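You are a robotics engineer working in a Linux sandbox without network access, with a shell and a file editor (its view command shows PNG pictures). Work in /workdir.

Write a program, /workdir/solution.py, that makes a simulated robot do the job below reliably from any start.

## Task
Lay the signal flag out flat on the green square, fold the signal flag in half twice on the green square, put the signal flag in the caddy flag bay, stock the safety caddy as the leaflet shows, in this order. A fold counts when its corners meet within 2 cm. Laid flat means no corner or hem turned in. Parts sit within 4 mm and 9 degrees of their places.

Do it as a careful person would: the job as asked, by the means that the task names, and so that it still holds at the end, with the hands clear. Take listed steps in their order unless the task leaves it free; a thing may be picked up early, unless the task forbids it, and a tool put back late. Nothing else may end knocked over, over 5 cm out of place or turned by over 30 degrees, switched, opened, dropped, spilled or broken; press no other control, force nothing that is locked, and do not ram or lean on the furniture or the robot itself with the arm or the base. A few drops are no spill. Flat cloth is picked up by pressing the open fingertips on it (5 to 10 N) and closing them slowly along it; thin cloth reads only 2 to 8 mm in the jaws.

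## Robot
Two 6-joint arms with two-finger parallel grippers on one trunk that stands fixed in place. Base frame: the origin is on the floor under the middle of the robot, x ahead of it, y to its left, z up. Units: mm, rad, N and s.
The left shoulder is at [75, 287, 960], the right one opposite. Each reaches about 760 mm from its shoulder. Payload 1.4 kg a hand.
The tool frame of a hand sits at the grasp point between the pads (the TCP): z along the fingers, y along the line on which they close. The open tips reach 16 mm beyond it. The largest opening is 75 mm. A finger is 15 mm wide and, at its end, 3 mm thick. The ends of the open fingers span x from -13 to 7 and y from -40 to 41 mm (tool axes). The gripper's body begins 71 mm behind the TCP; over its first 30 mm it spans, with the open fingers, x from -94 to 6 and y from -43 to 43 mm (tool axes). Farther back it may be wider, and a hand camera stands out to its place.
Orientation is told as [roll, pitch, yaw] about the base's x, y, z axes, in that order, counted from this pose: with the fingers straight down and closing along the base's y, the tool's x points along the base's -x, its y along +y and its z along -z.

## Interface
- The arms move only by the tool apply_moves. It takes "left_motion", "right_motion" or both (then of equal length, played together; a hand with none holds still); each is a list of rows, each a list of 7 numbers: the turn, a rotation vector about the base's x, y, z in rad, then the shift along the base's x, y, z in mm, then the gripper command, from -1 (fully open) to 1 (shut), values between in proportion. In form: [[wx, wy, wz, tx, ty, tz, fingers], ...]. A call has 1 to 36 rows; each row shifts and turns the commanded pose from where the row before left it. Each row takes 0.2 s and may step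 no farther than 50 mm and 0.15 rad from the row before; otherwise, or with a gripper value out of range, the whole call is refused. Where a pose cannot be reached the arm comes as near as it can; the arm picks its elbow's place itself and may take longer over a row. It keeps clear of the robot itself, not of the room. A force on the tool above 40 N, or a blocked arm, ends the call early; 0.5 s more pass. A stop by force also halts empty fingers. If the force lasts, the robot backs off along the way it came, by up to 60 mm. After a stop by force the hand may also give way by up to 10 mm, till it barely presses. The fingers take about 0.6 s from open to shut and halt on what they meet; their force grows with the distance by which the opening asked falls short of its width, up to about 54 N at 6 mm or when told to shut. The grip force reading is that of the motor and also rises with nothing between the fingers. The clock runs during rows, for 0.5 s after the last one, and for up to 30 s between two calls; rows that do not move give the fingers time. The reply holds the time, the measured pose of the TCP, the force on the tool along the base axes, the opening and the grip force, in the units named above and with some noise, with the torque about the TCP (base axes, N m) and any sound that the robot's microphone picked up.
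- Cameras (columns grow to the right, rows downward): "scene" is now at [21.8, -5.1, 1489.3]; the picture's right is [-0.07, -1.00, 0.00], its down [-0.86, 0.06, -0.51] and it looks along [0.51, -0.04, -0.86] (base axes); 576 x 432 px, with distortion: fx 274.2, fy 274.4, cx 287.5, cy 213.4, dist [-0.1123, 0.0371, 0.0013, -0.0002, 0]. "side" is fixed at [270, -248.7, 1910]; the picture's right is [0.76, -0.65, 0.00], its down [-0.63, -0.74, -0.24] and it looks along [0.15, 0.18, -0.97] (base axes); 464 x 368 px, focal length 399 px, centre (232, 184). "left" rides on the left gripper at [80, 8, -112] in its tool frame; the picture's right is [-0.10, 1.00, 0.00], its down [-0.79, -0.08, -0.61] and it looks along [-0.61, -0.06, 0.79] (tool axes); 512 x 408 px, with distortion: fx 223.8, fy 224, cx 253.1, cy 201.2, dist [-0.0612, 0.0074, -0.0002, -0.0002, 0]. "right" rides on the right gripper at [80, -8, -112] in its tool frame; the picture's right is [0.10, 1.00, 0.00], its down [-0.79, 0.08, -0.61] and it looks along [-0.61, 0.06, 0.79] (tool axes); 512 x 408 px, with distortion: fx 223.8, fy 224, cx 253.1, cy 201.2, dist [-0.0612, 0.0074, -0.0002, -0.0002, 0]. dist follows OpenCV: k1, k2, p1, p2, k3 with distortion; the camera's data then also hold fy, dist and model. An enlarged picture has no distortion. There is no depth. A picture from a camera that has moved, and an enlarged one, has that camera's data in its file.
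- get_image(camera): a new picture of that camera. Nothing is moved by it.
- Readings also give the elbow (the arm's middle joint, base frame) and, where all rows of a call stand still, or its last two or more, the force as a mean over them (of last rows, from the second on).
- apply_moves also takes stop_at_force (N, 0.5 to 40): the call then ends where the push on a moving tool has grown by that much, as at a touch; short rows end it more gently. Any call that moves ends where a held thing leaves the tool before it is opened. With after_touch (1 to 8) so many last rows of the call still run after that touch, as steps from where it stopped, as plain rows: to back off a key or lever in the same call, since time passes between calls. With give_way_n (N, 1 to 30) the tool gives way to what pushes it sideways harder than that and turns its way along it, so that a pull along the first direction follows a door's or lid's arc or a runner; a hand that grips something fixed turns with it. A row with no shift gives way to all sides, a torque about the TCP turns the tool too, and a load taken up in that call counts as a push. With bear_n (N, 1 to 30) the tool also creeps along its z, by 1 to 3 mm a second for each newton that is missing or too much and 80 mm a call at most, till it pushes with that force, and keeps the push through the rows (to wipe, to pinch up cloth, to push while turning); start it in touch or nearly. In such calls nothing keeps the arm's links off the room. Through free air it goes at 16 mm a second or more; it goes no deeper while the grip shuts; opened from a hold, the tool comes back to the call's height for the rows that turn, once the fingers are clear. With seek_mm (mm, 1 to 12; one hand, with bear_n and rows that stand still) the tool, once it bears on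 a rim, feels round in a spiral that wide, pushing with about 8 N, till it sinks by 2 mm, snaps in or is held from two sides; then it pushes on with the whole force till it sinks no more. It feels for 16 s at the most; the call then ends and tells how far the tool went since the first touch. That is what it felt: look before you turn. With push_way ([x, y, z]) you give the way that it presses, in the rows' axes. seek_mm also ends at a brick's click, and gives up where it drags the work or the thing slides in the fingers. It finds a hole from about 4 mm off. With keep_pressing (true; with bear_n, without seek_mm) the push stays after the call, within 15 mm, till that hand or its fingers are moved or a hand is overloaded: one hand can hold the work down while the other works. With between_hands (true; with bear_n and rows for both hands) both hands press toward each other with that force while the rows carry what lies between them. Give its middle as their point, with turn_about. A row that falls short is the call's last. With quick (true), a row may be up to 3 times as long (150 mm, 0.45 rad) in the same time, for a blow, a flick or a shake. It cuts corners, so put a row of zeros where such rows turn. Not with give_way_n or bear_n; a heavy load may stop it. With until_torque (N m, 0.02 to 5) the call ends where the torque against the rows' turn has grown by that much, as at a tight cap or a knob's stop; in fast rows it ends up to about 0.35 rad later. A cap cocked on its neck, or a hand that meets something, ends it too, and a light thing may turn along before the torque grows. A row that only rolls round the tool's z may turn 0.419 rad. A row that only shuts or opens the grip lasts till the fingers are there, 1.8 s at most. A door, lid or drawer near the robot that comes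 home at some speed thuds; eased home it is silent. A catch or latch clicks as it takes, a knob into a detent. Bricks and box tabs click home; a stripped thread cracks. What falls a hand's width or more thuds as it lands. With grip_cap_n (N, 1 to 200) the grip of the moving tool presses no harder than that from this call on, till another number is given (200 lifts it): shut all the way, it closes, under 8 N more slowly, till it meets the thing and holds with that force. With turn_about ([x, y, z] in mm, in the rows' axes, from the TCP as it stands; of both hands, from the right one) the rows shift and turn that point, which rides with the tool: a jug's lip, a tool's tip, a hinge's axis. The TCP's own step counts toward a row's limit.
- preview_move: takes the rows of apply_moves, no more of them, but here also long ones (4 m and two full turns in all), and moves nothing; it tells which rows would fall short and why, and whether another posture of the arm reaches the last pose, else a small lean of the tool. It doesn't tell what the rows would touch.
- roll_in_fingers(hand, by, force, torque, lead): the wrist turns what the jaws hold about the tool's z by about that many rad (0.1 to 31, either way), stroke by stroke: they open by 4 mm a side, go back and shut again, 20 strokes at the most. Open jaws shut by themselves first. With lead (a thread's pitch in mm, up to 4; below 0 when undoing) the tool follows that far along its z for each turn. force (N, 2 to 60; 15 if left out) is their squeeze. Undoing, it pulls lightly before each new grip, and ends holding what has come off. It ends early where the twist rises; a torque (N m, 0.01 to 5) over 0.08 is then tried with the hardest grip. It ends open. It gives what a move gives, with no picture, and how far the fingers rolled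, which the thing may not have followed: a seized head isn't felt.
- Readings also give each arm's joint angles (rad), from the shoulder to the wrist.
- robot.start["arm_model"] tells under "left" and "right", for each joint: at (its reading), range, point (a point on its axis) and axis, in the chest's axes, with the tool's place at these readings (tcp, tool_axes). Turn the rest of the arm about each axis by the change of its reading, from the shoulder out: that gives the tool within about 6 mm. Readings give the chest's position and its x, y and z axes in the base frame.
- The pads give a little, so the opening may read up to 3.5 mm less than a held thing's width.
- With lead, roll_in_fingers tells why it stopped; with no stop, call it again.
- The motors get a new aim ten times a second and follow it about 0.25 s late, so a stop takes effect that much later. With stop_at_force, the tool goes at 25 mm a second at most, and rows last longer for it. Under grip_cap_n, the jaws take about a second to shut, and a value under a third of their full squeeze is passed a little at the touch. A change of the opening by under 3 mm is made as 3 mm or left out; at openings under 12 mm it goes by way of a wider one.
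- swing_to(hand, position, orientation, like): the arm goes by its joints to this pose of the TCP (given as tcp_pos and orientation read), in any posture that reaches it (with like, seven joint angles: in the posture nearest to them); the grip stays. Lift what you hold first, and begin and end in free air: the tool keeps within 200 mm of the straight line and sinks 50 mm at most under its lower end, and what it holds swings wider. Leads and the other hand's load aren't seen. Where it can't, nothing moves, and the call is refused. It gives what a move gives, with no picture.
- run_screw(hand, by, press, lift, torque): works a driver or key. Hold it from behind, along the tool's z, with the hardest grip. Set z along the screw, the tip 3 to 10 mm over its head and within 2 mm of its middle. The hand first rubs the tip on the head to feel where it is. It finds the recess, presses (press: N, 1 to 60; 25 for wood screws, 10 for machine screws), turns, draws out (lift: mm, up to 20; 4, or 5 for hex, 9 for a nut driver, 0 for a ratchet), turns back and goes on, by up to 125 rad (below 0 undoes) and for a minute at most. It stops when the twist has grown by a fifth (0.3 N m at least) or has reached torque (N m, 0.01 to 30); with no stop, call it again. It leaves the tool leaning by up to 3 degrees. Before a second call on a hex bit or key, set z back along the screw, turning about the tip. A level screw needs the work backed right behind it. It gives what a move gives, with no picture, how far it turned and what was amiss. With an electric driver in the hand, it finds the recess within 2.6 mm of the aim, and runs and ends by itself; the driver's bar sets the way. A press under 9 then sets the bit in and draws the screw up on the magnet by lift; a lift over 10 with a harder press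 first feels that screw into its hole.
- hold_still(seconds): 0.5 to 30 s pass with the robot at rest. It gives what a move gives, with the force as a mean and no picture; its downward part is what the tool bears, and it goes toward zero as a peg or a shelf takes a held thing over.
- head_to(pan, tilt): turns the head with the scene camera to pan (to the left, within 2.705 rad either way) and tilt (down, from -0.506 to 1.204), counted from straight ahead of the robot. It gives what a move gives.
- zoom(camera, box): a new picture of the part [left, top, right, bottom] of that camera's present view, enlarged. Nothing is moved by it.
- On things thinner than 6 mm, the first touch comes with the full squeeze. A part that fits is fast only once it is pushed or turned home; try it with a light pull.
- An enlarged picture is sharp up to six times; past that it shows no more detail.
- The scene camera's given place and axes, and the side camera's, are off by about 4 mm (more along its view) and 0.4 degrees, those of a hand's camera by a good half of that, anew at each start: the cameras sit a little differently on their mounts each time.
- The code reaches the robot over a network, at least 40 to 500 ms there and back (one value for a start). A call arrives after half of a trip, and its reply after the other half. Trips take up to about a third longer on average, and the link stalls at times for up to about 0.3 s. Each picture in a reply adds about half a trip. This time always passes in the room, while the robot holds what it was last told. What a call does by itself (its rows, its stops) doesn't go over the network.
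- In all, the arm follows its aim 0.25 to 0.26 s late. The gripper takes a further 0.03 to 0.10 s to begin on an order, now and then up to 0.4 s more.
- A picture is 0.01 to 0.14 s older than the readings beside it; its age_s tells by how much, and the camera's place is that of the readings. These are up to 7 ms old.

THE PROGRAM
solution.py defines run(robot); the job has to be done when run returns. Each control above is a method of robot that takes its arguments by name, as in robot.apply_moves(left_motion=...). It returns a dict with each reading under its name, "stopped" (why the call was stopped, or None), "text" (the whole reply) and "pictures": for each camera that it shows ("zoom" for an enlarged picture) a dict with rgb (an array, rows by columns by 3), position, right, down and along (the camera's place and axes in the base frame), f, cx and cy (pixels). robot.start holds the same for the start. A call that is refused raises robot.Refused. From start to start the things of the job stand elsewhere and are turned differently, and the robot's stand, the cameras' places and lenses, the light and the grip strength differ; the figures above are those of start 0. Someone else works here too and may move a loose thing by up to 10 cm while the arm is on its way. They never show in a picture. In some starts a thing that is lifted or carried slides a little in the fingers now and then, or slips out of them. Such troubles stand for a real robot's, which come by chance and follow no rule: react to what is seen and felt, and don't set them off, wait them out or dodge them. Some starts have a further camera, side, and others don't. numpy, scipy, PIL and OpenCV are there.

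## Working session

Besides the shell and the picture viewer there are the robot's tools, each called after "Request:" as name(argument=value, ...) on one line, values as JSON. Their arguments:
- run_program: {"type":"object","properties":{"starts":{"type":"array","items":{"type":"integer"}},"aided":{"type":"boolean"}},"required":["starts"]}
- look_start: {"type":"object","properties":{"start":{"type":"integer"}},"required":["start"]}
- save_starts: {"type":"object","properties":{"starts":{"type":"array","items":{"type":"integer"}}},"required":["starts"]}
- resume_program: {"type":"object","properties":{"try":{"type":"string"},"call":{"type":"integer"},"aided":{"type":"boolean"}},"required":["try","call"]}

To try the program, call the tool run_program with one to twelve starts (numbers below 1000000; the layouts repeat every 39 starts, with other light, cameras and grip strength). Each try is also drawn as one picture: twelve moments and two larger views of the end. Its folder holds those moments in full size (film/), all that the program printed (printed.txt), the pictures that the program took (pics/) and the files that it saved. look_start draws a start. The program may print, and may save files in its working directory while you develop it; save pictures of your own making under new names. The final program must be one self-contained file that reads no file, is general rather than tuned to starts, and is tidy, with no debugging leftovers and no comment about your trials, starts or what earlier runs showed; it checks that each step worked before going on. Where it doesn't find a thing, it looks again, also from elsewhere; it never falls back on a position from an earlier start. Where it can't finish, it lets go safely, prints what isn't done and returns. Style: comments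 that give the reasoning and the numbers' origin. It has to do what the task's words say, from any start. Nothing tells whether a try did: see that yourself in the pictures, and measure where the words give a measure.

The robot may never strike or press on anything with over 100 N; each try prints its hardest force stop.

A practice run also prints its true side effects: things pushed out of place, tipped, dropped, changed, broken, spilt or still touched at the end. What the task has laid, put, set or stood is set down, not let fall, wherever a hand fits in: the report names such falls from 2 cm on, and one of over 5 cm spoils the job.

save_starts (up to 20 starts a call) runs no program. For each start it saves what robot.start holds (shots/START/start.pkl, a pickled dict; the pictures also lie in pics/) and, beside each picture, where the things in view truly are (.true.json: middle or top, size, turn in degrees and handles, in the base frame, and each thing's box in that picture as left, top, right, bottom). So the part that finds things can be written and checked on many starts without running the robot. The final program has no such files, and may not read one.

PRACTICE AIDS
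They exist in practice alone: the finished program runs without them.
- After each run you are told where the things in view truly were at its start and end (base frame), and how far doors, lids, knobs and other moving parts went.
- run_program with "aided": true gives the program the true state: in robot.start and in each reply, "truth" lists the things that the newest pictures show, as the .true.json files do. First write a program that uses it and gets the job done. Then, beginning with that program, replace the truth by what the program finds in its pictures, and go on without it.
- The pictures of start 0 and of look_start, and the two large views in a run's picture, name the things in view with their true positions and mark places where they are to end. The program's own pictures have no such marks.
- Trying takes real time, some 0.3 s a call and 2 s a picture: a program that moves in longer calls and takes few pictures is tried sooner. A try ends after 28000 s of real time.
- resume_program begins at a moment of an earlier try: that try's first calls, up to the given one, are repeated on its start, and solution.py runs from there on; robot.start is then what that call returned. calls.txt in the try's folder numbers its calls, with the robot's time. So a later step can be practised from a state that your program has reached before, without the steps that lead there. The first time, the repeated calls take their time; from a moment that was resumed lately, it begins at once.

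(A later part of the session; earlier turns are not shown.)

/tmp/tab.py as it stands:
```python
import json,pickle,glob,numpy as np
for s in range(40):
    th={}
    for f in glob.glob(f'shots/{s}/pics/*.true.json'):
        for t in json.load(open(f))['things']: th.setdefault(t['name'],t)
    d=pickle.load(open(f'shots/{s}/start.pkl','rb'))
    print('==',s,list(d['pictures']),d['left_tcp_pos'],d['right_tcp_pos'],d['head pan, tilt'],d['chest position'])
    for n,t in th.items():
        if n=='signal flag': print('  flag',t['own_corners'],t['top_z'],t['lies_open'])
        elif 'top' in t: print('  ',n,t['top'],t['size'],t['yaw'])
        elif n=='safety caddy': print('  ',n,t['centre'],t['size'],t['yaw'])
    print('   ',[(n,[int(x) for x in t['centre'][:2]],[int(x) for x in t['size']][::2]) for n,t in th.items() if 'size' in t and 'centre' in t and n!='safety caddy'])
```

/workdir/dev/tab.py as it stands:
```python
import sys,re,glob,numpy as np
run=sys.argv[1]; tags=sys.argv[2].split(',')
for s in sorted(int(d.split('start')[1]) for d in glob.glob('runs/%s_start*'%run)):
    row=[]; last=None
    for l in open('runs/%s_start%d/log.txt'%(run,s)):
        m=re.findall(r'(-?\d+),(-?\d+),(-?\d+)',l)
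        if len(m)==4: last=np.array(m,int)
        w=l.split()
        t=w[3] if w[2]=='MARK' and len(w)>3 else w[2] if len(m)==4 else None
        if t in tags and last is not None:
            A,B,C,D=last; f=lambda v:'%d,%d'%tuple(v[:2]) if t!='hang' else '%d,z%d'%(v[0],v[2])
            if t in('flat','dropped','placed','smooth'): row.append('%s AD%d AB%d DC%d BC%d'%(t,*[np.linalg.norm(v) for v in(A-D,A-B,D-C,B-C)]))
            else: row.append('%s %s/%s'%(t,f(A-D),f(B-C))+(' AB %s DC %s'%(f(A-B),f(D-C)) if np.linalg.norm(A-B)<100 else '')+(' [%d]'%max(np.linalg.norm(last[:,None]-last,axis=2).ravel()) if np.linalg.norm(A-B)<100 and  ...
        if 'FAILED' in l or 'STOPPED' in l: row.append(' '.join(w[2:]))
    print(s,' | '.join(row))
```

```bash
cd /workdir; r=$(ls runs | tail -1 | cut -d_ -f1); echo $r; python3 dev/tab.py $r dropped,placed,flat,up,one; python3 dev/tab.py $r one,regrip,hang,two,xpush,squared,stowed; grep -h VARIANT runs/${r}_start{0,1,2,3,4,5,6,7,8,9,10,11}/log.txt | cut -d'{' -f2 | tr -d "':"
```

```text
122
0 dropped AD273 AB375 DC365 BC304 | placed AD273 AB374 DC365 BC305 | flat AD273 AB375 DC364 BC305 | up -36,5/-8,5 | one 0,14/4,5
1 dropped AD274 AB365 DC367 BC305 | placed AD276 AB365 DC366 BC305 | flat AD277 AB365 DC365 BC305 | up -23,-11/-26,4 | one 15,-2/-2,3
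2 dropped AD267 AB376 DC365 BC303 | placed AD268 AB375 DC364 BC303 | STOPPED out of reach | flat AD269 AB374 DC363 BC304 | up -27,5/-15,3 | one 20,1/4,1
3 dropped AD284 AB378 DC363 BC305 | placed AD284 AB378 DC363 BC305 | flat AD284 AB379 DC363 BC305 | up -27,17/-2,8 | one 3,20/3,6
4 dropped AD287 AB359 DC368 BC305 | placed AD289 AB358 DC370 BC305 | flat AD290 AB358 DC370 BC305 | up -14,-12/-10,1 | one 25,-13/3,-2
5 dropped AD268 AB375 DC363 BC302 | placed AD269 AB373 DC363 BC301 | flat AD271 AB375 DC361 BC302 | up -38,17/-11,8 | one -12,18/2,4
6 dropped AD259 AB351 DC358 BC305 | placed AD259 AB352 DC359 BC304 | flat AD260 AB353 DC359 BC304 | up -23,7/-2,9 | one -11,10/5,9
7 dropped AD272 AB361 DC362 BC304 | placed AD272 AB359 DC362 BC303 | flat AD273 AB361 DC362 BC303 | up -7,-4/-28,0 | one 23,-5/17,1 | STOPPED out of reach
8 dropped AD277 AB362 DC363 BC292 | placed AD276 AB363 DC366 BC292 | flat AD277 AB361 DC365 BC293 | up -23,-8/-5,6 | one -25,-20/-7,2
9 dropped AD276 AB367 DC363 BC305 | placed AD275 AB366 DC364 BC305 | flat AD274 AB366 DC365 BC305 | up -13,8/-19,6 | one -7,6/6,5
10 dropped AD282 AB353 DC354 BC305 | placed AD279 AB353 DC355 BC305 | flat AD279 AB353 DC355 BC305 | STOPPED out of reach | up 1,-1/-257,91 | one 7,20/-258,44 | STOPPED stopped in row 4 (right hand): the force on the tool passed its limit at 41 N (the readings are from after the stop); the commanded pose is now the measured one
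11 dropped AD263 AB359 DC355 BC304 | placed AD264 AB361 DC355 BC305 | flat AD263 AB360 DC355 BC305 | up -22,36/-8,13 | one -28,46/4,14
0 one 0,14/4,5 | regrip -4,17/-2,-1 | hang -9,z-19/-11,z-6 AB -25,z-34 DC -27,z-21 | two -4,17/-13,7 AB -21,43 DC -30,33 [60] | xpush 5,17/-15,7 AB -19,41 DC -39,31 [59] | squared -1,6/-15,6 AB -16,30 DC -30,30 [47] | stowed -5,11/-6,-1 AB -21,43 DC -22,31 [49]
1 one 15,-2/-2,3 | regrip 14,1/0,4 | hang 14,z-2/-12,z-5 AB 6,z18 DC -20,z15 | two 15,-2/-15,6 AB 13,-11 DC -17,-3 [17] | xpush 12,2/-13,9 AB -1,-11 DC -26,-4 [36] | squared 13,3/-11,-4 AB 13,1 DC -11,-6 [13] | stowed 10,6/-11,2 AB 18,-5 DC -3,-9 [18]
2 STOPPED out of reach | one 20,1/4,1 | regrip 21,12/-8,-5 | hang 22,z-18/-11,z-9 AB -8,z5 DC -41,z14 | two 22,8/-14,10 AB 3,-6 DC -33,-4 [33] | xpush 18,10/-12,13 AB 2,-7 DC -28,-4 [28] | squared 18,10/-13,5 AB 7,-4 DC -24,-9 [26] | stowed 18,8/-10,4 AB 11,-9 DC -17,-13 [21]
3 one 3,20/3,6 | regrip -4,24/-4,2 | hang 3,z-26/-8,z-3 AB -2,z3 DC -13,z26 | two -1,25/-12,3 AB 8,-3 DC -3,-25 [29] | xpush -2,25/-11,3 AB 7,-3 DC -2,-25 [29] | squared -6,25/-9,-6 AB 9,3 DC 6,-28 [28] | stowed -7,28/-4,-10 AB 10,2 DC 13,-36 [38]
4 one 25,-13/3,-2 | regrip 30,-10/2,-3 | hang 14,z3/-3,z-11 AB 7,z17 DC -10,z3 | two 28,-10/-6,10 AB 20,-14 DC -14,6 [29] | xpush 15,-7/-9,10 AB 7,-10 DC -17,7 [19] | squared 23,-6/-8,4 AB 21,-10 DC -10,0 [23] | stowed 17,-6/-4,0 AB 19,-8 DC -2,-2 [20]
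5 one -12,18/2,4 | regrip -11,23/4,5 | hang -4,z-26/-8,z-3 AB 7,z25 DC 3,z48 | two -12,23/-17,6 AB 11,-22 DC 6,-39 [50] | xpush -26,10/-13,11 AB -3,-33 DC 10,-32 [49] | squared -14,20/-15,5 AB 15,-10 DC 14,-25 [41] | stowed -12,26/-11,0 AB 17,-16 DC 18,-42 [51]
6 one -11,10/5,9 | regrip -16,17/-1,3 | hang -11,z-22/-16,z-8 AB -6,z-8 DC -11,z6 | two -15,16/-25,14 AB 4,11 DC -6,9 [33] | xpush -3,23/-15,15 AB -16,8 DC -28,0 [46] | squared -24,8/-13,2 AB -2,8 DC 9,2 [25] | stowed -41,38/-22,18 AB -9,16 DC 10,-4 [56]
7 one 23,-5/17,1 | regrip 21,-3/8,0 | hang 23,z5/3,z-6 AB -2,z5 DC -22,z-6 | STOPPED out of reach | two 23,-6/5,6 AB 7,-6 DC -11,6 [24] | xpush 23,-3/-1,6 AB -2,-5 DC -26,4 [34] | squared 24,9/2,-1 AB 11,-2 DC -11,-12 [27] | stowed 26,8/5,-1 AB 14,-3 DC -7,-12 [28]
8 one -25,-20/-7,2 | regrip 3,-6/-9,0 | hang -13,z9/-21,z-3 AB -2,z14 DC -10,z2 | two -3,-6/-22,-2 AB 6,0 DC -13,4 [22] | xpush 8,-3/-22,-1 AB 0,0 DC -30,2 [40] | squared 0,-8/-18,-8 AB 7,0 DC -11,0 [19] | stowed -5,-3/-11,-10 AB 6,-7 DC 0,-14 [17]
9 one -7,6/6,5 | regrip 7,11/-1,-3 | hang 3,z-17/-16,z-11 AB 5,z14 DC -14,z20 | two 5,13/-32,-2 AB 25,3 DC -12,-12 [32] | xpush 7,18/-23,1 AB 5,2 DC -25,-15 [35] | squared 2,15/-22,-6 AB 22,4 DC -2,-17 [26] | stowed 3,15/-19,-7 AB 26,-1 DC 4,-23 [30]
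10 STOPPED out of reach | one 7,20/-258,44 | regrip 6,20/-210,71 | hang 24,z-14/-149,z121 | two 34,6/-130,-103 | xpush 17,0/-129,-105 | squared 23,2/-129,-105 | STOPPED stopped in row 4 (right hand): the force on the tool passed its limit at 41 N (the readings are from after the stop); the commanded pose is now the measured one | stowed 19,9/-100,-83
11 one -28,46/4,14 | regrip -34,40/-1,9 | hang -10,z-33/-10,z1 AB -8,z-6 DC -8,z28 | two -23,32/-10,-3 AB -5,10 DC 8,-25 [39] | xpush -7,36/-9,-3 AB -2,11 DC -4,-28 [38] | squared -18,26/-6,-7 AB 0,1 DC 12,-32 [34] | stowed -15,32/-7,-3 AB -3,1 DC 5,-34 [36]
wide 0, stretch 0, gather 56, press 0, bias 5, bite 32, depth 16, side 0}
wide 0, stretch 4, gather 44, press 0, bias 5, bite 32, depth 16, side 1}
wide 0, stretch 11, gather 56, press 1, bias 5, bite 32, depth 16, side 1}
wide 0, stretch 0, gather 44, press 1, bias 5, bite 32, depth 16, side 0}
wide 0, stretch 4, gather 56, press 0, bias 5, bite 32, depth 24, side 0}
wide 0, stretch 11, gather 44, press 0, bias 5, bite 32, depth 24, side 1}
wide 20, stretch 0, gather 56, press 1, bias 5, bite 32, depth 24, side 1}
wide 20, stretch 4, gather 44, press 1, bias 5, bite 32, depth 24, side 0}
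wide 20, stretch 11, gather 56, press 0, bias 5, bite 32, depth 16, side 0}
wide 20, stretch 0, gather 44, press 0, bias 5, bite 32, depth 16, side 1}
wide 20, stretch 4, gather 56, press 1, bias 5, bite 32, depth 16, side 1}
wide 20, stretch 11, gather 44, press 1, bias 5, bite 32, depth 16, side 0}
```

```bash
cd /workdir && ls && wc -l src/* && cat src/50_cloth.py
```

```text
__pycache__
dev
pics
runs
shots
solution.py
src
start0
tools
v
   40 src/00_head.py
  280 src/10_geometry.py
  319 src/20_arm.py
  170 src/30_bench.py
  119 src/40_flag.py
  396 src/50_cloth.py
 1324 total
# ---------------------------------------------------------------------------
# Handling the flag
# ---------------------------------------------------------------------------
NEAREST_TIP = 260.0      # nearer than this, a spun hand's camera meets the robot's own deck
HOLDS_CLOTH = 0.7        # empty jaws read 0.0; two layers about 1.8
STILL = np.zeros(3)


def pressing(force):
    return {"bear_n": force, "push_way": [0, 0, -1]}


def lower(hands, opening, heights):
    """Bring fingertips over their spots, {arm: (xy, axes)}, and down by stages. Each stage
    steers out what the joints' friction left of the one before."""
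    for arm, (xy, R) in hands.items():
        arm.travel(tcp_for(at_height(xy, 60), R), R, opening)
    follow({arm: [(tcp_for(at_height(xy, heights[0] + 10), R), R)] for arm, (xy, R) in hands.items()},
           step=25, rest=2)
    for height in heights:
        ease({arm: at_height(xy, height) - arm.tip for arm, (xy, _) in hands.items()}, 3)


def press(hands, opening, force):
    lower(hands, opening, (10, -2))
    ease(dict.fromkeys(hands, STILL), 3, **pressing(force))
    LOG("down", *[x for a, (xy, R) in hands.items() for x in (a.tip - at_height(xy, 0), a.force)])


def unload(arms):
    """Rise off the bench. Pressing has moved the command, so it is taken up anew in free air."""
    ease(dict.fromkeys(arms, 22 * UP), 5)
    for arm in arms:
        arm.resume_from_reading()


def pinch(hands, opening, force):
    """Gather the cloth between pressing fingertips into a ridge, grip it and lift it a little.
    The ridge stands up in the last 19 mm; shutting these at once keeps it from slipping out."""
    for harder in (0, 2, 4):
        press(hands, opening, force + harder)
        ease(dict.fromkeys(hands, STILL), round((opening - 19) / 4), opening=19, rest=2,
             **pressing(force + harder))
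        ease(dict.fromkeys(hands, STILL), 1, opening=0, rest=0)
        unload(hands)
        LOG("pinched", *[a.gap for a in hands])
        hands = {arm: spot for arm, spot in hands.items() if arm.gap < HOLDS_CLOTH}
        if not hands:
            return
    raise Failed("the flag could not be pinched up")


def carry(ways, step=8.0):
    """Take held cloth along {arm: [(fingertip place, axes), ...]} and check that it came along."""
    follow({arm: [arm.leaned(tcp_for(tip, R), R, slack=0.08) for tip, R in way] for arm, way in ways.items()},
           step=step)
    LOG("carried", *[x for a in ways for x in (a.tip, a.gap)])
    return all(arm.gap >= HOLDS_CLOTH for arm in ways)


def upright_pose(arm, xy, R):
    """The TCP's pose with the fingertips on the bench, leaning no more than a firm arm needs."""
    return arm.leaned(tcp_for(at_height(xy, 0), R), R, slack=0.14)


def glide(ways, force):
    """Slide pressing fingertips along {arm: [(xy, axes), ...]}, a place a row."""
    plans = {}
    for arm, way in ways.items():
        z = (arm.aimed[0] + arm.aimed[1] @ TIP_IN_TOOL)[2]
        poses = [arm.calibration.reading(*arm.leaned(tcp_for(np.r_[xy, z], R), R, slack=0.14)) for xy, R in way]
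        plans[arm] = poses, [arm.opening] * len(poses)
    why = play(plans, **pressing(force))
    LOG("glided", *[x for arm, way in ways.items() for x in (arm.tip - at_height(way[-1][0], 0), arm.force)])
    return why


class Tow:
    """The flag dragged from one pose to another, on an arc, by one pressing fingertip.

    The bench's friction acts as at a radius r round the middle of the cloth's weight. On an arc of
    radius R it has no moment about a point r * r / R outside the middle, so the cloth does not
    twist under a fingertip there. A lead along the way keeps it trailing straight."""

    def __init__(self, flag, start, goal):
        self.flag, self.start, self.angle = flag, start, wrap(goal[2] - start[2])
        self.chord = placed(goal, flag.middle) - placed(start, flag.middle)
        way = heading(self.chord) - self.angle / 2 - start[2]
        offset = flag.radius ** 2 * 2 * math.sin(self.angle / 2) / max(length(self.chord), 1.0)
        # Cloth buckles when over about 100 mm of it are pushed ahead of the fingertip.
        lead = 50.0 if flag.shortfall > 45 else np.clip(min(np.array(FLAG) / 2 / (np.abs(toward(way)) + 1e-9)) - 105, 50, 70)
        self.contact = flag.middle + lead * toward(way) - offset * toward(way + math.pi / 2)
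        self.run = 8 * length(self.tip(0.125) - self.tip(0))

    def pose(self, share):
        yaw, turns = self.start[2] + share * self.angle, self.angle / (2 * math.pi)
        run = share * length(self.chord) * np.sinc(share * turns) / np.sinc(turns)
        middle = (placed(self.start, self.flag.middle)
                  + run * toward(heading(self.chord) + (share - 1) * self.angle / 2))
        return np.r_[middle - placed(np.array([0, 0, yaw]), self.flag.middle), yaw]

    def tip(self, share):
        return placed(self.pose(share), self.contact)


class Hold:
    """Pressing fingertips on points of the flag, {arm: own xy}, that slide it about."""

    FORCE = 4.0
    YAWS = {"left": -0.5, "right": 0.7}     # the hands' cameras then stand away from each other

    def __init__(self, pose, contacts):
        self.pose, self.contacts = pose, {arm: np.array(own, float) for arm, own in contacts.items()}
        self.yaws = {arm: self.YAWS[arm.side] - pose[2] for arm in contacts}
        press({arm: (xy, upright_pose(arm, xy, R)[1]) for arm, (xy, R) in self.hands(pose).items()}, 0, self.FORCE)

    def hands(self, pose):
        return {arm: (placed(pose, own), tool_axes(pose[2] + self.yaws[arm])) for arm, own in self.contacts.items()}

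    def reaches(self, pose):
        """Whether the hands get there without leaning by over 42 degrees."""
        poses = {arm: upright_pose(arm, *spot) for arm, spot in self.hands(pose).items()}
        return all(-R[2, 2] > math.cos(math.radians(42)) and arm.slack(p, R) >= 0.14 for arm, (p, R) in poses.items())

    def slide(self, goal, wider=0.0):
        """Take the flag to a pose, 3.5 mm a row, while the fingertips draw apart a little."""
        start, before, after = self.pose, self.hands(self.pose), self.hands(goal)
        goal = np.r_[goal[:2], start[2] + wrap(goal[2] - start[2])]
        count = math.ceil(max(length(after[arm][0] - before[arm][0]) for arm in before) / 3.5 + 0.01)
        rows = []
        for k in range(1, count + 1):
            for own in self.contacts.values():
                own[0] += np.sign(own[0]) * wider / 2 / count
            rows.append(self.hands(start + (goal - start) * k / count))
        self.pose = goal
        glide({arm: [row[arm] for row in rows] for arm in self.contacts}, self.FORCE)

    def wait(self, rows):
        ease(dict.fromkeys(self.contacts, STILL), rows, **pressing(self.FORCE))

    def release(self):
        unload(list(self.contacts))


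class FlagWork:
    """Flattens, folds and stows the flag. The left hand works alone unless said otherwise."""

    def __init__(self, bench):
        self.bench, self.left, self.right = bench, bench.left, bench.right

    def on_square(self, x, y, yaw=0.0):
        return np.r_[placed(self.bench.square, (x, y)), self.bench.square[2] + yaw]

    def views(self):
        """Wide pictures of the flag's side of the bench, each from another turn of the head."""
        self.bench.park(self.left)
        self.bench.park(self.right)
        for pan, tilt in ((0.25, 1.0), (-0.1, 1.0), (0.6, 0.9)):
            self.bench.face(pan, tilt)
            yield self.bench.overview()

    def look(self):
        for wide in self.views():
            rough = spot_flag(wide, self.on_square(-260, -340)[:2], self.on_square(480, 620)[:2])
            if rough is not None:
                view = self.bench.close_up(at_height(placed(rough, box_corners(FLAG, 30)), 0))
                flag = Spread(view, rough)
                DEV_spread(self.bench, view, flag)
                if flag.seen:
                    return flag
        raise Failed("the flag was not found")

    def look_folded(self):
        corners = placed(self.bench.square, box_corners(SQUARE, 8))
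        for _ in self.views():
            view = self.bench.close_up(at_height(corners, 0))
            folded = Folded(view, corners.min(0), corners.max(0))
            DEV_folded(self.bench, view, folded)
            if folded.seen:
                return folded
        raise Failed("the folded flag was not found")

    # ----- towing -----------------------------------------------------------
    def trespass(self, tow):
        """By how many mm in all a tow breaks its bounds: the fingertip on the cloth, clear of the
        flap's roll and in easy reach; the cloth on the bench, clear of caddy and leaflet."""
        flag, (x, y) = tow.flag, tow.contact
        excess = [abs(x) - 125, y - HOIST + 30, HOIST - y - flag.reach(np.clip(x, -130, 130)) + 45]
        hull = box_corners(FLAG)
        hull[2:, 1] = HOIST - flag.reach(-130), HOIST - flag.reach(130)
        for share in (0.25, 0.5, 0.75):
            x, y = local(self.bench.square, placed(tow.pose(share), hull)).T
            excess += [BENCH_FRONT - 70 - x.min(), x.max() - 340, -222 - y.min(), y.max() - BENCH_LEFT]
        for share in (0, 0.5, 1):
            tip = tow.tip(share)
            excess += [NEAREST_TIP - tip[0], length(tip - ARM_BASE["left"][:2]) - 570]
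        return np.maximum(excess, 0).sum()

    def next_tow(self, flag, goals):
        """The shortest tow to one of the goals, or else the first of two by way of another pose."""
        def cost(*tows):
            return sum(100 + tow.run + 20 * self.trespass(tow) for tow in tows)

        direct = min((Tow(flag, flag.pose, goal) for goal in goals), key=cost)
        if self.trespass(direct) == 0:
            return direct
        goal, ticks = direct.pose(1), np.r_[-180:181:45.0, -20, 20]
        stops = [np.r_[(flag.pose[:2] + goal[:2]) / 2 + (x, y), flag.pose[2] + share * direct.angle]
                 for x in ticks for y in ticks for share in (0, 0.5, 1)]
        plans = [(direct,)] + [(Tow(flag, flag.pose, stop), Tow(flag, stop, goal)) for stop in stops]
        return min(plans, key=lambda tows: cost(*tows))[0]

    def tow(self, tow):
        arm = self.left
        shares = np.linspace(0, 1, math.ceil(max(tow.run / 3.5, abs(tow.angle) / 0.05)) + 1)
        tips = [tow.tip(share) for share in shares]
        yaw = np.mean([arm.azimuth(tip) for tip in tips]) - tow.angle / 2
        axes = [tool_axes(yaw + share * tow.angle) for share in shares]
        LOG("tow", tow.contact, tips[0], tips[-1], tow.pose(1) * [1, 1, 57.3], self.trespass(tow))
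        press({arm: (tips[0], upright_pose(arm, tips[0], axes[0])[1])}, 0, 3)
        glide({arm: list(zip(tips, axes))[1:]}, 3)
        unload([arm])

    def bring(self, flag, goals, within_mm, within_degrees):
        """Tow the flag until it lies at one of the goals."""
        for _ in range(6):
            if any(length(goal[:2] - flag.pose[:2]) < within_mm
                   and abs(wrap(goal[2] - flag.pose[2])) < math.radians(within_degrees) for goal in goals):
                return flag
            self.tow(self.next_tow(flag, goals))
            flag = self.look()
        raise Failed("the flag could not be drawn into place")

    # ----- laying it flat ---------------------------------------------------
    def drop_flap(self, flag):
        """Push the flag over the bench's front edge until the flap falls open, and draw it back."""
        corner, yaw = flag.flap_corner, math.radians(-104)

        def at_edge(inside):
            """The pose with the flap's corner so far inside the edge."""
            return self.on_square(BENCH_FRONT + inside - placed(np.array([0, 0, yaw]), corner)[0], -40, yaw)

        flag = self.bring(flag, [at_edge(150)], 25, 8)
        DEV_mark(self, "edge")
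        hold = Hold(flag.pose, {self.left: (0, corner[1] - 35)})
        hold.slide(at_edge(105))
        hold.release()
        flag = self.look()
        y = min(corner[1] + 65, HOIST - 20)
        hold = Hold(flag.pose, {self.left: (-128, y), self.right: (128, y)})
        hold.slide(at_edge(0))
        hold.wait(10)
        DEV_truth(self.bench, "hung")
        hold.slide(self.on_square(-200, -40, -math.pi / 2), wider=V['wide'] / 3)
        goals = [self.on_square(x, -40, -math.pi / 2) for x in range(20, -200, -10)]
        hold.slide(next(filter(hold.reaches, goals), goals[-1]), wider=V['wide'] * 2 / 3)
        DEV_truth(self.bench, "back")
        hold.release()

    def nudge(self, start, end):
        """Slide a pressing fingertip from one spot to another."""
        arm = self.left
        R = tool_axes(arm.azimuth(start)) if V.get('narrow') is None else arm.level_axes([start, end], heading(end - start) + V['narrow'] * math.pi / 2)
        press({arm: (start, upright_pose(arm, start, R)[1])}, 0, 3)
        glide({arm: [(xy, R) for xy in np.linspace(start, end, math.ceil(length(end - start) / 2.5) + 1)[1:]]}, 3)
        unload([arm])

    def smooth_hoist(self, flag):
        """Ripples that shorten the hoist would hide where its middle is. Draw its ends outward."""
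        for end, out in ((0, -1), (1, 1)):
            sides = flag.sides(HOIST - BAND - 12)
            slack = FLAG[0] - np.ptp(sides)
            LOG("slack", slack, FLAG[0] - np.ptp(flag.sides(-160)))
            if slack > 5:
                self.nudge(*placed(flag.pose, [(sides[end] + out * run, HOIST - 16) for run in (-20, slack - 15)]))
                flag = self.look()
                DEV_mark(self, "smooth")
        return flag

    def lay_flat(self):
        flag = self.look()
        for _ in range(2):
            if flag.shortfall > 45:
                self.drop_flap(flag)
                flag = self.look()
                DEV_mark(self, "dropped")
            # Within the square, it goes toward where both hands reach it best.
            goal = self.on_square(np.clip(430 - self.bench.square[0], -8, 10), -5)
            flag = self.bring(flag, [goal], 11, 3)
            DEV_mark(self, "placed")
            if flag.shortfall < 45:
                return self.bring(self.smooth_hoist(flag), [goal], 17, 4)
        raise Failed("the flag would not lie flat")

    # ----- folding ----------------------------------------------------------
    def fold_lengthwise(self, flag):
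        """Both hands pinch the long middle line at its ends and lift it, so that the halves hang
        side by side. Drawn toward the robot as they sink, these lie down one on the other."""
        yaw, fly = flag.pose[2], HOIST - flag.reach(0) + 18
        spots = {self.left: placed(flag.pose, (np.mean(flag.sides(HOIST - BAND - 12)) + 1, HOIST - 18)),
                 self.right: placed(flag.pose, (np.mean(flag.sides(fly)) + 5, fly))}
        hands = {arm: (xy, arm.level_axes([xy], yaw)) for arm, xy in spots.items()}
        LOG("spots", *spots.values())
        pinch(hands, V['gather'], 7)
        DEV_truth(self.bench, "pinched")
        # Forward, height, and how far the fingers lean (share of 32 degrees) to lay the crease over.
        way = np.array([(0, 80, 0), (40, 135, 0.3), (90, 140, 0.7), (30, 112, 1), (-15, 80, 1),
                        (-55, 45, 1), (-90, 10, 1)])
        way[1:, 0] += max(0, 325 - min(xy[0] for xy in spots.values()) + 90) * np.minimum(way[1:, 2] / 0.7, 1)
        axis = np.r_[toward(yaw - math.pi / 2), 0] * math.radians(32)
        stretch = V['stretch'] and np.clip(FLAG[1] - flag.reach(0), 0, 20) + V['stretch']
        apart = unit(spots[self.left] - spots[self.right]) * stretch / 2
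        LOG("stretch", stretch)
        ways = {arm: [(at_height(xy + side * apart + forward * toward(yaw), height), turn(lean * axis) @ R)
                      for forward, height, lean in way] for (arm, (xy, R)), side in zip(hands.items(), (1, -1))}
        carry({arm: way[:3] for arm, way in ways.items()})
        DEV_truth(self.bench, "up")
        LOG("pull", self.left.force, self.right.force)
        held = carry({arm: way[3:] for arm, way in ways.items()})
        DEV_truth(self.bench, "laid")
        ease(dict.fromkeys(hands, 5 * UP), 4, opening=22)
        ease(dict.fromkeys(hands, np.r_[-20 * toward(yaw), 60]), 6)
        return held

    def fold_across(self, strip):
        """The strip is lifted by its middle and laid down doubled in the same way."""
        arm, yaw = self.left, strip.pose[2]
        y = strip.span(1, 0, width=100).mean() + DEV_bias()
        near, far = strip.span(0, y, width=60)
        R = tool_axes(yaw)
        # Only beside the crease does a pinch raise both layers. The ridge runs right across and
        # stays standing, so it can be taken again in its middle, from where the strip hangs square.
        start, middle = placed(strip.pose, [(near + 15, y), ((near + far) / 2 - 3, y)])
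        LOG("spots", start, middle)
        pinch({arm: (start, R)}, 72, 6)
        carry({arm: [(at_height(start, 32), R)]})
        ease({arm: STILL}, 6, opening=72)
        DEV_truth(self.bench, "ridge")
        arm.go(tcp_for(at_height(middle, 32), R), R, step=8)
        arm.shift(at_height(middle, 8) - arm.tip, step=6, rest=1)
        if V['press']:
            ease({arm: at_height(middle, -2) - arm.tip}, 3)
            ease({arm: STILL}, 3, **pressing(5))
            ease({arm: STILL}, 10, opening=19, rest=1, **pressing(5))
        else:
            ease({arm: STILL}, 8, opening=19, rest=0)
        ease({arm: STILL}, 1, opening=0, rest=0)
        if V['press']:
            unload([arm])
        DEV_truth(self.bench, "regrip")
        # A long shallow drag draws the under half out straight. It ends where the right hand
        # can reach the fold, with room for a finger between fold and caddy.
        x, square = max(-95, 300 - self.bench.square[0]), tool_axes(self.bench.square[2])
        held = carry({arm: [(at_height(middle, 180), R)]}, step=10)
        DEV_truth(self.bench, "hang")
        carry({arm: [(at_height(self.on_square(x, y), 190), square) for y in (100, 200)]}, step=20)
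        way = [(160, 160), (100, 140), (20, 115), (-60, 80), (-110, 50), (-140, 20)]
        held &= carry({arm: [(at_height(self.on_square(x, y), height), square) for y, height in way]}, step=10)
        ease({arm: STILL}, 4, opening=30)
        ease({arm: np.array([0, -10, 70])}, 6)
        return held

    def square_up(self, packet):
        """Push in what sticks out at the loose corners, first at the far edge, then at the end."""
        depth = V['depth']; V['narrow'] = V['side']
        left = packet.span(1, packet.size[0] / 2 - 25, width=40)[1]
        far = packet.span(0, left - 28, width=40)[1]
        self.nudge(*placed(packet.pose, [(far + 14, left - 30), (far - depth, left - 30)]))
        DEV_truth(self.bench, "xpush")
        self.nudge(*placed(packet.pose, [(far - depth - 12, left + 14), (far - depth - 12, left - depth)]))

    def stow(self, packet):
        """The right hand takes all four layers at the last fold: one finger pins them while the
        other sweeps the fold up against it. The packet then trails over the wall into the bay."""
        arm, opening, bite = self.right, 56, DEV_bite()
        x = packet.span(0, 0, width=100).mean()
        left = toward(packet.pose[2] + math.pi / 2)
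        pin = placed(packet.pose, (x, packet.span(1, x)[0] + bite))
        spot = pin - left * (opening / 2 + 1.5)
        R = arm.level_axes([spot, pin], heading(left))
        lower({arm: (spot, R)}, opening, (25, 12, 0))
        ease({arm: STILL}, 3, **pressing(6))
        ease({arm: np.r_[left * (opening - 19) / 2, 0]}, 10, opening=19, rest=2, **pressing(6))
        ease({arm: np.r_[left * 7, 0]}, 1, opening=0, rest=0)
        unload([arm])
        DEV_truth(self.bench, "nose")
        # Along the bay's middle line, from its left wall: y and height.
        way = [(150, 58), (112, 62), (40, 55), (-30, 40), (-76, 20)]
        caddy, upright = self.bench.caddy, tool_axes(self.bench.caddy[2])
        held = carry({arm: [(at_height(pin - 10 * left, 45), R)]
                      + [(at_height(placed(caddy, (BAY_MIDDLE[0], y)), height), upright) for y, height in way]})
        ease({arm: STILL}, 4, opening=22)
        ease({arm: 70 * UP}, 7)
        return held
```

```bash
cd /workdir && cat dev/devhead.py dev/e107.py tools/b.sh dev/tab.py
```

```text
import pickle, time, os
np.set_printoptions(precision=2,suppress=True,linewidth=190)
T0=time.time()
_log=open('log.txt','w')
class Counted:
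    def __init__(s,robot,n=0): s.r=robot; s.n=n; s.start=robot.start; s.Refused=robot.Refused; s.last=None; s.truth={}; s.trace=open('trace.txt','w'); global ROBOT; ROBOT=s
    def __getattr__(s,k):
        f=getattr(s.r,k)
        def call(**a):
            s.n+=1; r=f(**a); s.last=r
            for t in r.get('truth',[]) or []: s.truth[t['name']]=t
            if 'clock' in r:
                for h in ('left','right'):
                    if h+'_motion' in a or a.get('hand')==h: print(s.n,r['clock'],h,len(a.get(h+'_motion',[])),{x:y for x,y in a.items() if 'motion' not in x},r[h+'_tcp_pos'],r[h+'_orientation'],r[h+'_wrist_force'],r[h+'_ft_torque'],r[h+'_finger_gap'],r[h+'_grip_force'],r['stopped'],[l for l in r['text'].split('\n') if 'sound' in l or 'hear' in l or 'short' in l],file=s.trace,flush=True)
            return r
        return call
ROBOT=None
def LOG(*a): print('%4.0f #%d'%(time.time()-T0,ROBOT.n if ROBOT else 0),*[round(float(x),2) if isinstance(x,(float,np.floating)) else x for x in a],file=_log,flush=True)
def _flat(o):
    if isinstance(o,(list,tuple)): return type(o)(_flat(x) for x in o)
    if isinstance(o,dict): return {k:_flat(v) for k,v in o.items()}
    if isinstance(o,Counted): return {'__robot__':1}
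    if type(o).__name__ in globals() and hasattr(o,'__dict__'): return {'__cls__':type(o).__name__,'d':_flat(vars(o))}
    return o
def _unflat(o):
    if isinstance(o,(list,tuple)): return type(o)(_unflat(x) for x in o)
    if isinstance(o,dict):
        if '__robot__' in o: return ROBOT
        if '__cls__' in o:
            x=object.__new__(globals()[o['__cls__']]); vars(x).update(_unflat(o['d'])); return x
        return {k:_unflat(v) for k,v in o.items()}
    return o
def mark(b,tag=''):
    pickle.dump(_flat(b),open('state_%d.pkl'%ROBOT.n,'wb')); LOG('MARK',tag)
def restore(robot,run,n):
    Counted(robot,n); return _unflat(pickle.load(open('/workdir/runs/%s/state_%d.pkl'%(run,n),'rb')))
def snap(b,pts,tag):
    v=b.close_up(pts); cv2.imwrite('s%03d_%s.png'%(ROBOT.n,tag),v.rgb[:,:,::-1]); t=ROBOT.truth.get('signal flag')
    if t: LOG('snap',tag,str(t['own_corners']).replace('.0','').replace(' ',''),t['top_z'],t['lies_open'])
    return v
def snap_sq(b,tag): return snap(b,np.vstack([at_height(placed(b.square,box_corners(SQUARE,40)),h) for h in (0,120)]),tag)
def snap_at(b,p,tag,r=70): return snap(b,np.array(p)+r*np.array([[1,1,0],[-1,-1,0],[1,-1,0],[-1,1,0]]),tag)
def snap_hand(b,arm,tag):
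    v=b.enlarge(arm.side,arm.lens.at(*arm.camera_pose(*arm.pose)),arm.pose[0]+np.array([[-45,-75,-10],[-45,75,-10],[30,0,20]])@(arm.pose[1]@FINGERS_DOWN).T); cv2.imwrite('s%03d_%s.png'%(ROBOT.n,tag),v.rgb[:,:,::-1])
def snap_side(b,p,tag,r=120):
    v=b.enlarge('side',View(ROBOT.r.get_image(camera='side')['pictures']['side']),np.array(p)+r*np.array([[1,1,0],[-1,-1,0],[1,-1,0],[-1,1,0]])); ROBOT.n+=1; cv2.imwrite('s%03d_%s.png'%(ROBOT.n,tag),v.rgb[:,:,::-1])
def world(b,p):
    "true base-frame point -> the program's frame"
    t=ROBOT.truth['green square']['top']
    return placed(b.square,np.array(p,float)[...,:2]-t[:2])
def start_up(robot):
    b=Bench(Counted(robot)); L,R=b.left,b.right
    b.park(L); b.park(R); b.survey()
    G=lambda x,y:placed(b.square,(x,y))
    b.calibrate(L,[(G(-60,-100),230,0),(G(30,-220),200,0),(G(-150,-200),150,.6),(G(-150,130),160,-.7),(G(60,-150),130,-.3),(G(-40,-330),150,0),(G(-100,0),220,0)])
    b.park(L); C=lambda x,y:placed(b.caddy,(x,y))
    b.calibrate(R,[(C(-60,-60),260,0),(C(40,-100),220,.6),(C(-100,0),160,-.6),(C(60,30),170,0),(C(-60,200),170,0),(C(-140,120),150,.5),(C(20,0),130,0)])
    b.park(R)
    return b
import json,glob
def start_number(robot):
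    t={x['name']:x for x in robot.start.get('truth',[])}
    if 'signal flag' not in t: return 0
    c=np.array(t['signal flag']['own_corners'])
    def d(s):
        j=json.load(open('/workdir/shots/%d/pics/000_scene.true.json'%s)); j=j if isinstance(j,list) else j['things']
        return length(np.array([x for x in j if x['name']=='signal flag'][0]['own_corners'])-c)
    return min(range(39),key=d)
V={}
def _keep(view,tag):
    cv2.imwrite('s%03d_%s.png'%(ROBOT.n,tag),view.rgb[:,:,::-1]); d={k:x for k,x in vars(view).items() if k not in ('rgb','classes','smooth')}
    pickle.dump((d,dict(ROBOT.truth)),open('s%03d_%s.pkl'%(ROBOT.n,tag),'wb'))
def _tc(b):
    t=ROBOT.truth.get('signal flag')
    if not t or 'green square' not in ROBOT.truth: return None,None
    c=np.array(t['own_corners'],float); c[:,:2]=world(b,c); return c,t
def _gaps(c): return {n:int(round(length(c[i]-c[j]))) for n,i,j in (('AD',0,3),('BC',1,2),('AB',0,1),('DC',3,2),('AC',0,2),('BD',1,3))}
def _show(c,t): return ' '.join('%d,%d,%d'%(*p[:2],p[2]-740) for p in np.round(c))+' top %d open %.2f'%(t['top_z']-740,t['lies_open'])
def DEV_spread(b,view,f):
    _keep(view,'spread'); c,t=_tc(b); e=''
    if t:
        u=unit(c[3,:2]-c[0,:2]); e=(f.pose-np.r_[(c[0,:2]+c[3,:2])/2+HOIST*np.array([u[1],-u[0]]),heading(u)])*[1,1,57.3]; e='err %s | %s'%(np.round(e,1),_show(c,t))
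    LOG('SPREAD',np.round(f.pose*[1,1,57.3]),'reach',[int(f.reach(x)) for x in (-130,-50,20,90,130)],'flat' if f.flat else '',e)
def DEV_folded(b,view,f):
    _keep(view,'folded'); c,t=_tc(b)
    LOG('FOLDED',*((np.round(f.pose*[1,1,57.3]),np.round(f.size)) if f.seen else ()),*((_show(c,t),_gaps(c)) if t else ()))
def DEV_truth(b,tag):
    if not ROBOT.truth: return
    v=b.close_up(at_height(placed(b.square,[[-260,-230],[-260,420],[260,420],[260,-230]]),0)); _keep(v,tag.split()[0]); c,t=_tc(b)
    u=unit(c[3,:2]-c[0,:2]); w=np.array([u[1],-u[0]]); LOG('  ',tag,_show(c,t),'Bw %d Cw %d'%((c[1,:2]-c[0,:2])@w,(c[2,:2]-c[0,:2])@w))
def DEV_mark(o,tag): mark(o.bench,tag)
def DEV_strokes(f,k): return V['strokes'](f,k)
def DEV_drop_opening(): return V['drop']
def DEV_bias(): return V['bias']
def DEV_bite(): return V['bite']
def start_up(robot):
    b=Bench(Counted(robot)); L,R=b.left,b.right
    b.park(L); b.park(R); b.survey()
    G=lambda x,y:placed(b.square,(x,y))
    b.calibrate(L,[(G(30,-220),200,0),(G(-40,-330),150,0),(G(60,-150),130,-.3),(G(-60,-100),230,0),(G(-110,-200),150,.6),(G(-110,130),160,-.7),(G(-100,0),220,0),(G(-60,300),170,-1.2),(G(0,250),150,.9)])
    b.park(L); C=lambda x,y:placed(b.caddy,(x,y))
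    b.calibrate(R,[(C(-60,-60),260,0),(C(40,-100),220,.6),(C(-100,0),170,-.6),(C(60,30),170,0),(C(-60,200),170,0),(C(-120,120),150,.5),(C(20,0),130,0)])
    b.park(R)
    return b
def cloth_all(b,stage=0):
    w=FlagWork(b)
    try:
        if stage<1: flag=w.lay_flat(); mark(b,'flat')
        if stage<2: w.fold_lengthwise(flag if stage<1 else w.look()); strip=w.look_folded(); mark(b,'one')
        if stage<3: w.fold_across(strip if stage<2 else w.look_folded()); packet=w.look_folded(); mark(b,'two')
        if V.get('depth'): w.square_up(packet); packet=w.look_folded(); mark(b,'squared')
        w.stow(packet if stage<3 else w.look_folded()); b.park(b.right); b.overview(); v=b.close_up(at_height(placed(b.caddy,box_corners(CADDY,20)),20)); _keep(v,'bay'); c,t=_tc(b); LOG('BAY',_show(c,t),_gaps(c)); mark(b,'stowed')
    except Failed as e: LOG('FAILED',e)
def auto_restore(robot,run,tag):
    "which of a batch's tries is this a resumption of?"
    r=robot.hold_still(seconds=.5); best=None
    for d in glob.glob('/workdir/runs/%s_start*'%run):
        for l in open(d+'/log.txt'):
            if 'MARK '+tag in l:
                n=int(l.split()[1][1:]); Counted(robot,n+1); b=_unflat(pickle.load(open(d+'/state_%d.pkl'%n,'rb')))
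                e=length(b.left.read[0]-r['left_tcp_pos'])+length(b.right.read[0]-r['right_tcp_pos'])
                if best is None or e<best[0]: best=e,d,n
    e,d,n=best; b=restore(robot,os.path.basename(d),n); ROBOT.n+=1; s=int(d.split('start')[-1]); LOG('restored',d,n,e,time.strftime('%H:%M:%S'))
    return b,s
def run(robot):
    n=start_number(robot); b=start_up(robot); LOG('start',n); mark(b,'ready')
    V.update(wide=(0,20)[n//6],stretch=(0,4,11)[n%3],gather=(56,44)[n%2],press=n//2%2,bias=5,bite=32,depth=(16,24)[n//4%2],side=(n+n//2)%2)
    LOG('VARIANT',V)
    cloth_all(b)
#!/bin/bash
# build a development solution: modules + the given experiment
cd /workdir; cat src/[0-8]*.py dev/devhead.py "$@" > solution.py; python3 -m py_compile solution.py
import sys,re,glob,numpy as np
run=sys.argv[1]; tags=sys.argv[2].split(',')
for s in sorted(int(d.split('start')[1]) for d in glob.glob('runs/%s_start*'%run)):
    row=[]; last=None
    for l in open('runs/%s_start%d/log.txt'%(run,s)):
        m=re.findall(r'(-?\d+),(-?\d+),(-?\d+)',l)
        if len(m)==4: last=np.array(m,int)
        w=l.split()
        t=w[3] if w[2]=='MARK' and len(w)>3 else w[2] if len(m)==4 else None
        if t in tags and last is not None:
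            A,B,C,D=last; f=lambda v:'%d,%d'%tuple(v[:2]) if t!='hang' else '%d,z%d'%(v[0],v[2])
            if t in('flat','dropped','placed','smooth'): row.append('%s AD%d AB%d DC%d BC%d'%(t,*[np.linalg.norm(v) for v in(A-D,A-B,D-C,B-C)]))
            else: row.append('%s %s/%s'%(t,f(A-D),f(B-C))+(' AB %s DC %s'%(f(A-B),f(D-C)) if np.linalg.norm(A-B)<100 else '')+(' [%d]'%max(np.linalg.norm(last[:,None]-last,axis=2).ravel()) if np.linalg.norm(A-B)<100 and t!='hang' else ''))
        if 'FAILED' in l or 'STOPPED' in l: row.append(' '.join(w[2:]))
    print(s,' | '.join(row))
```

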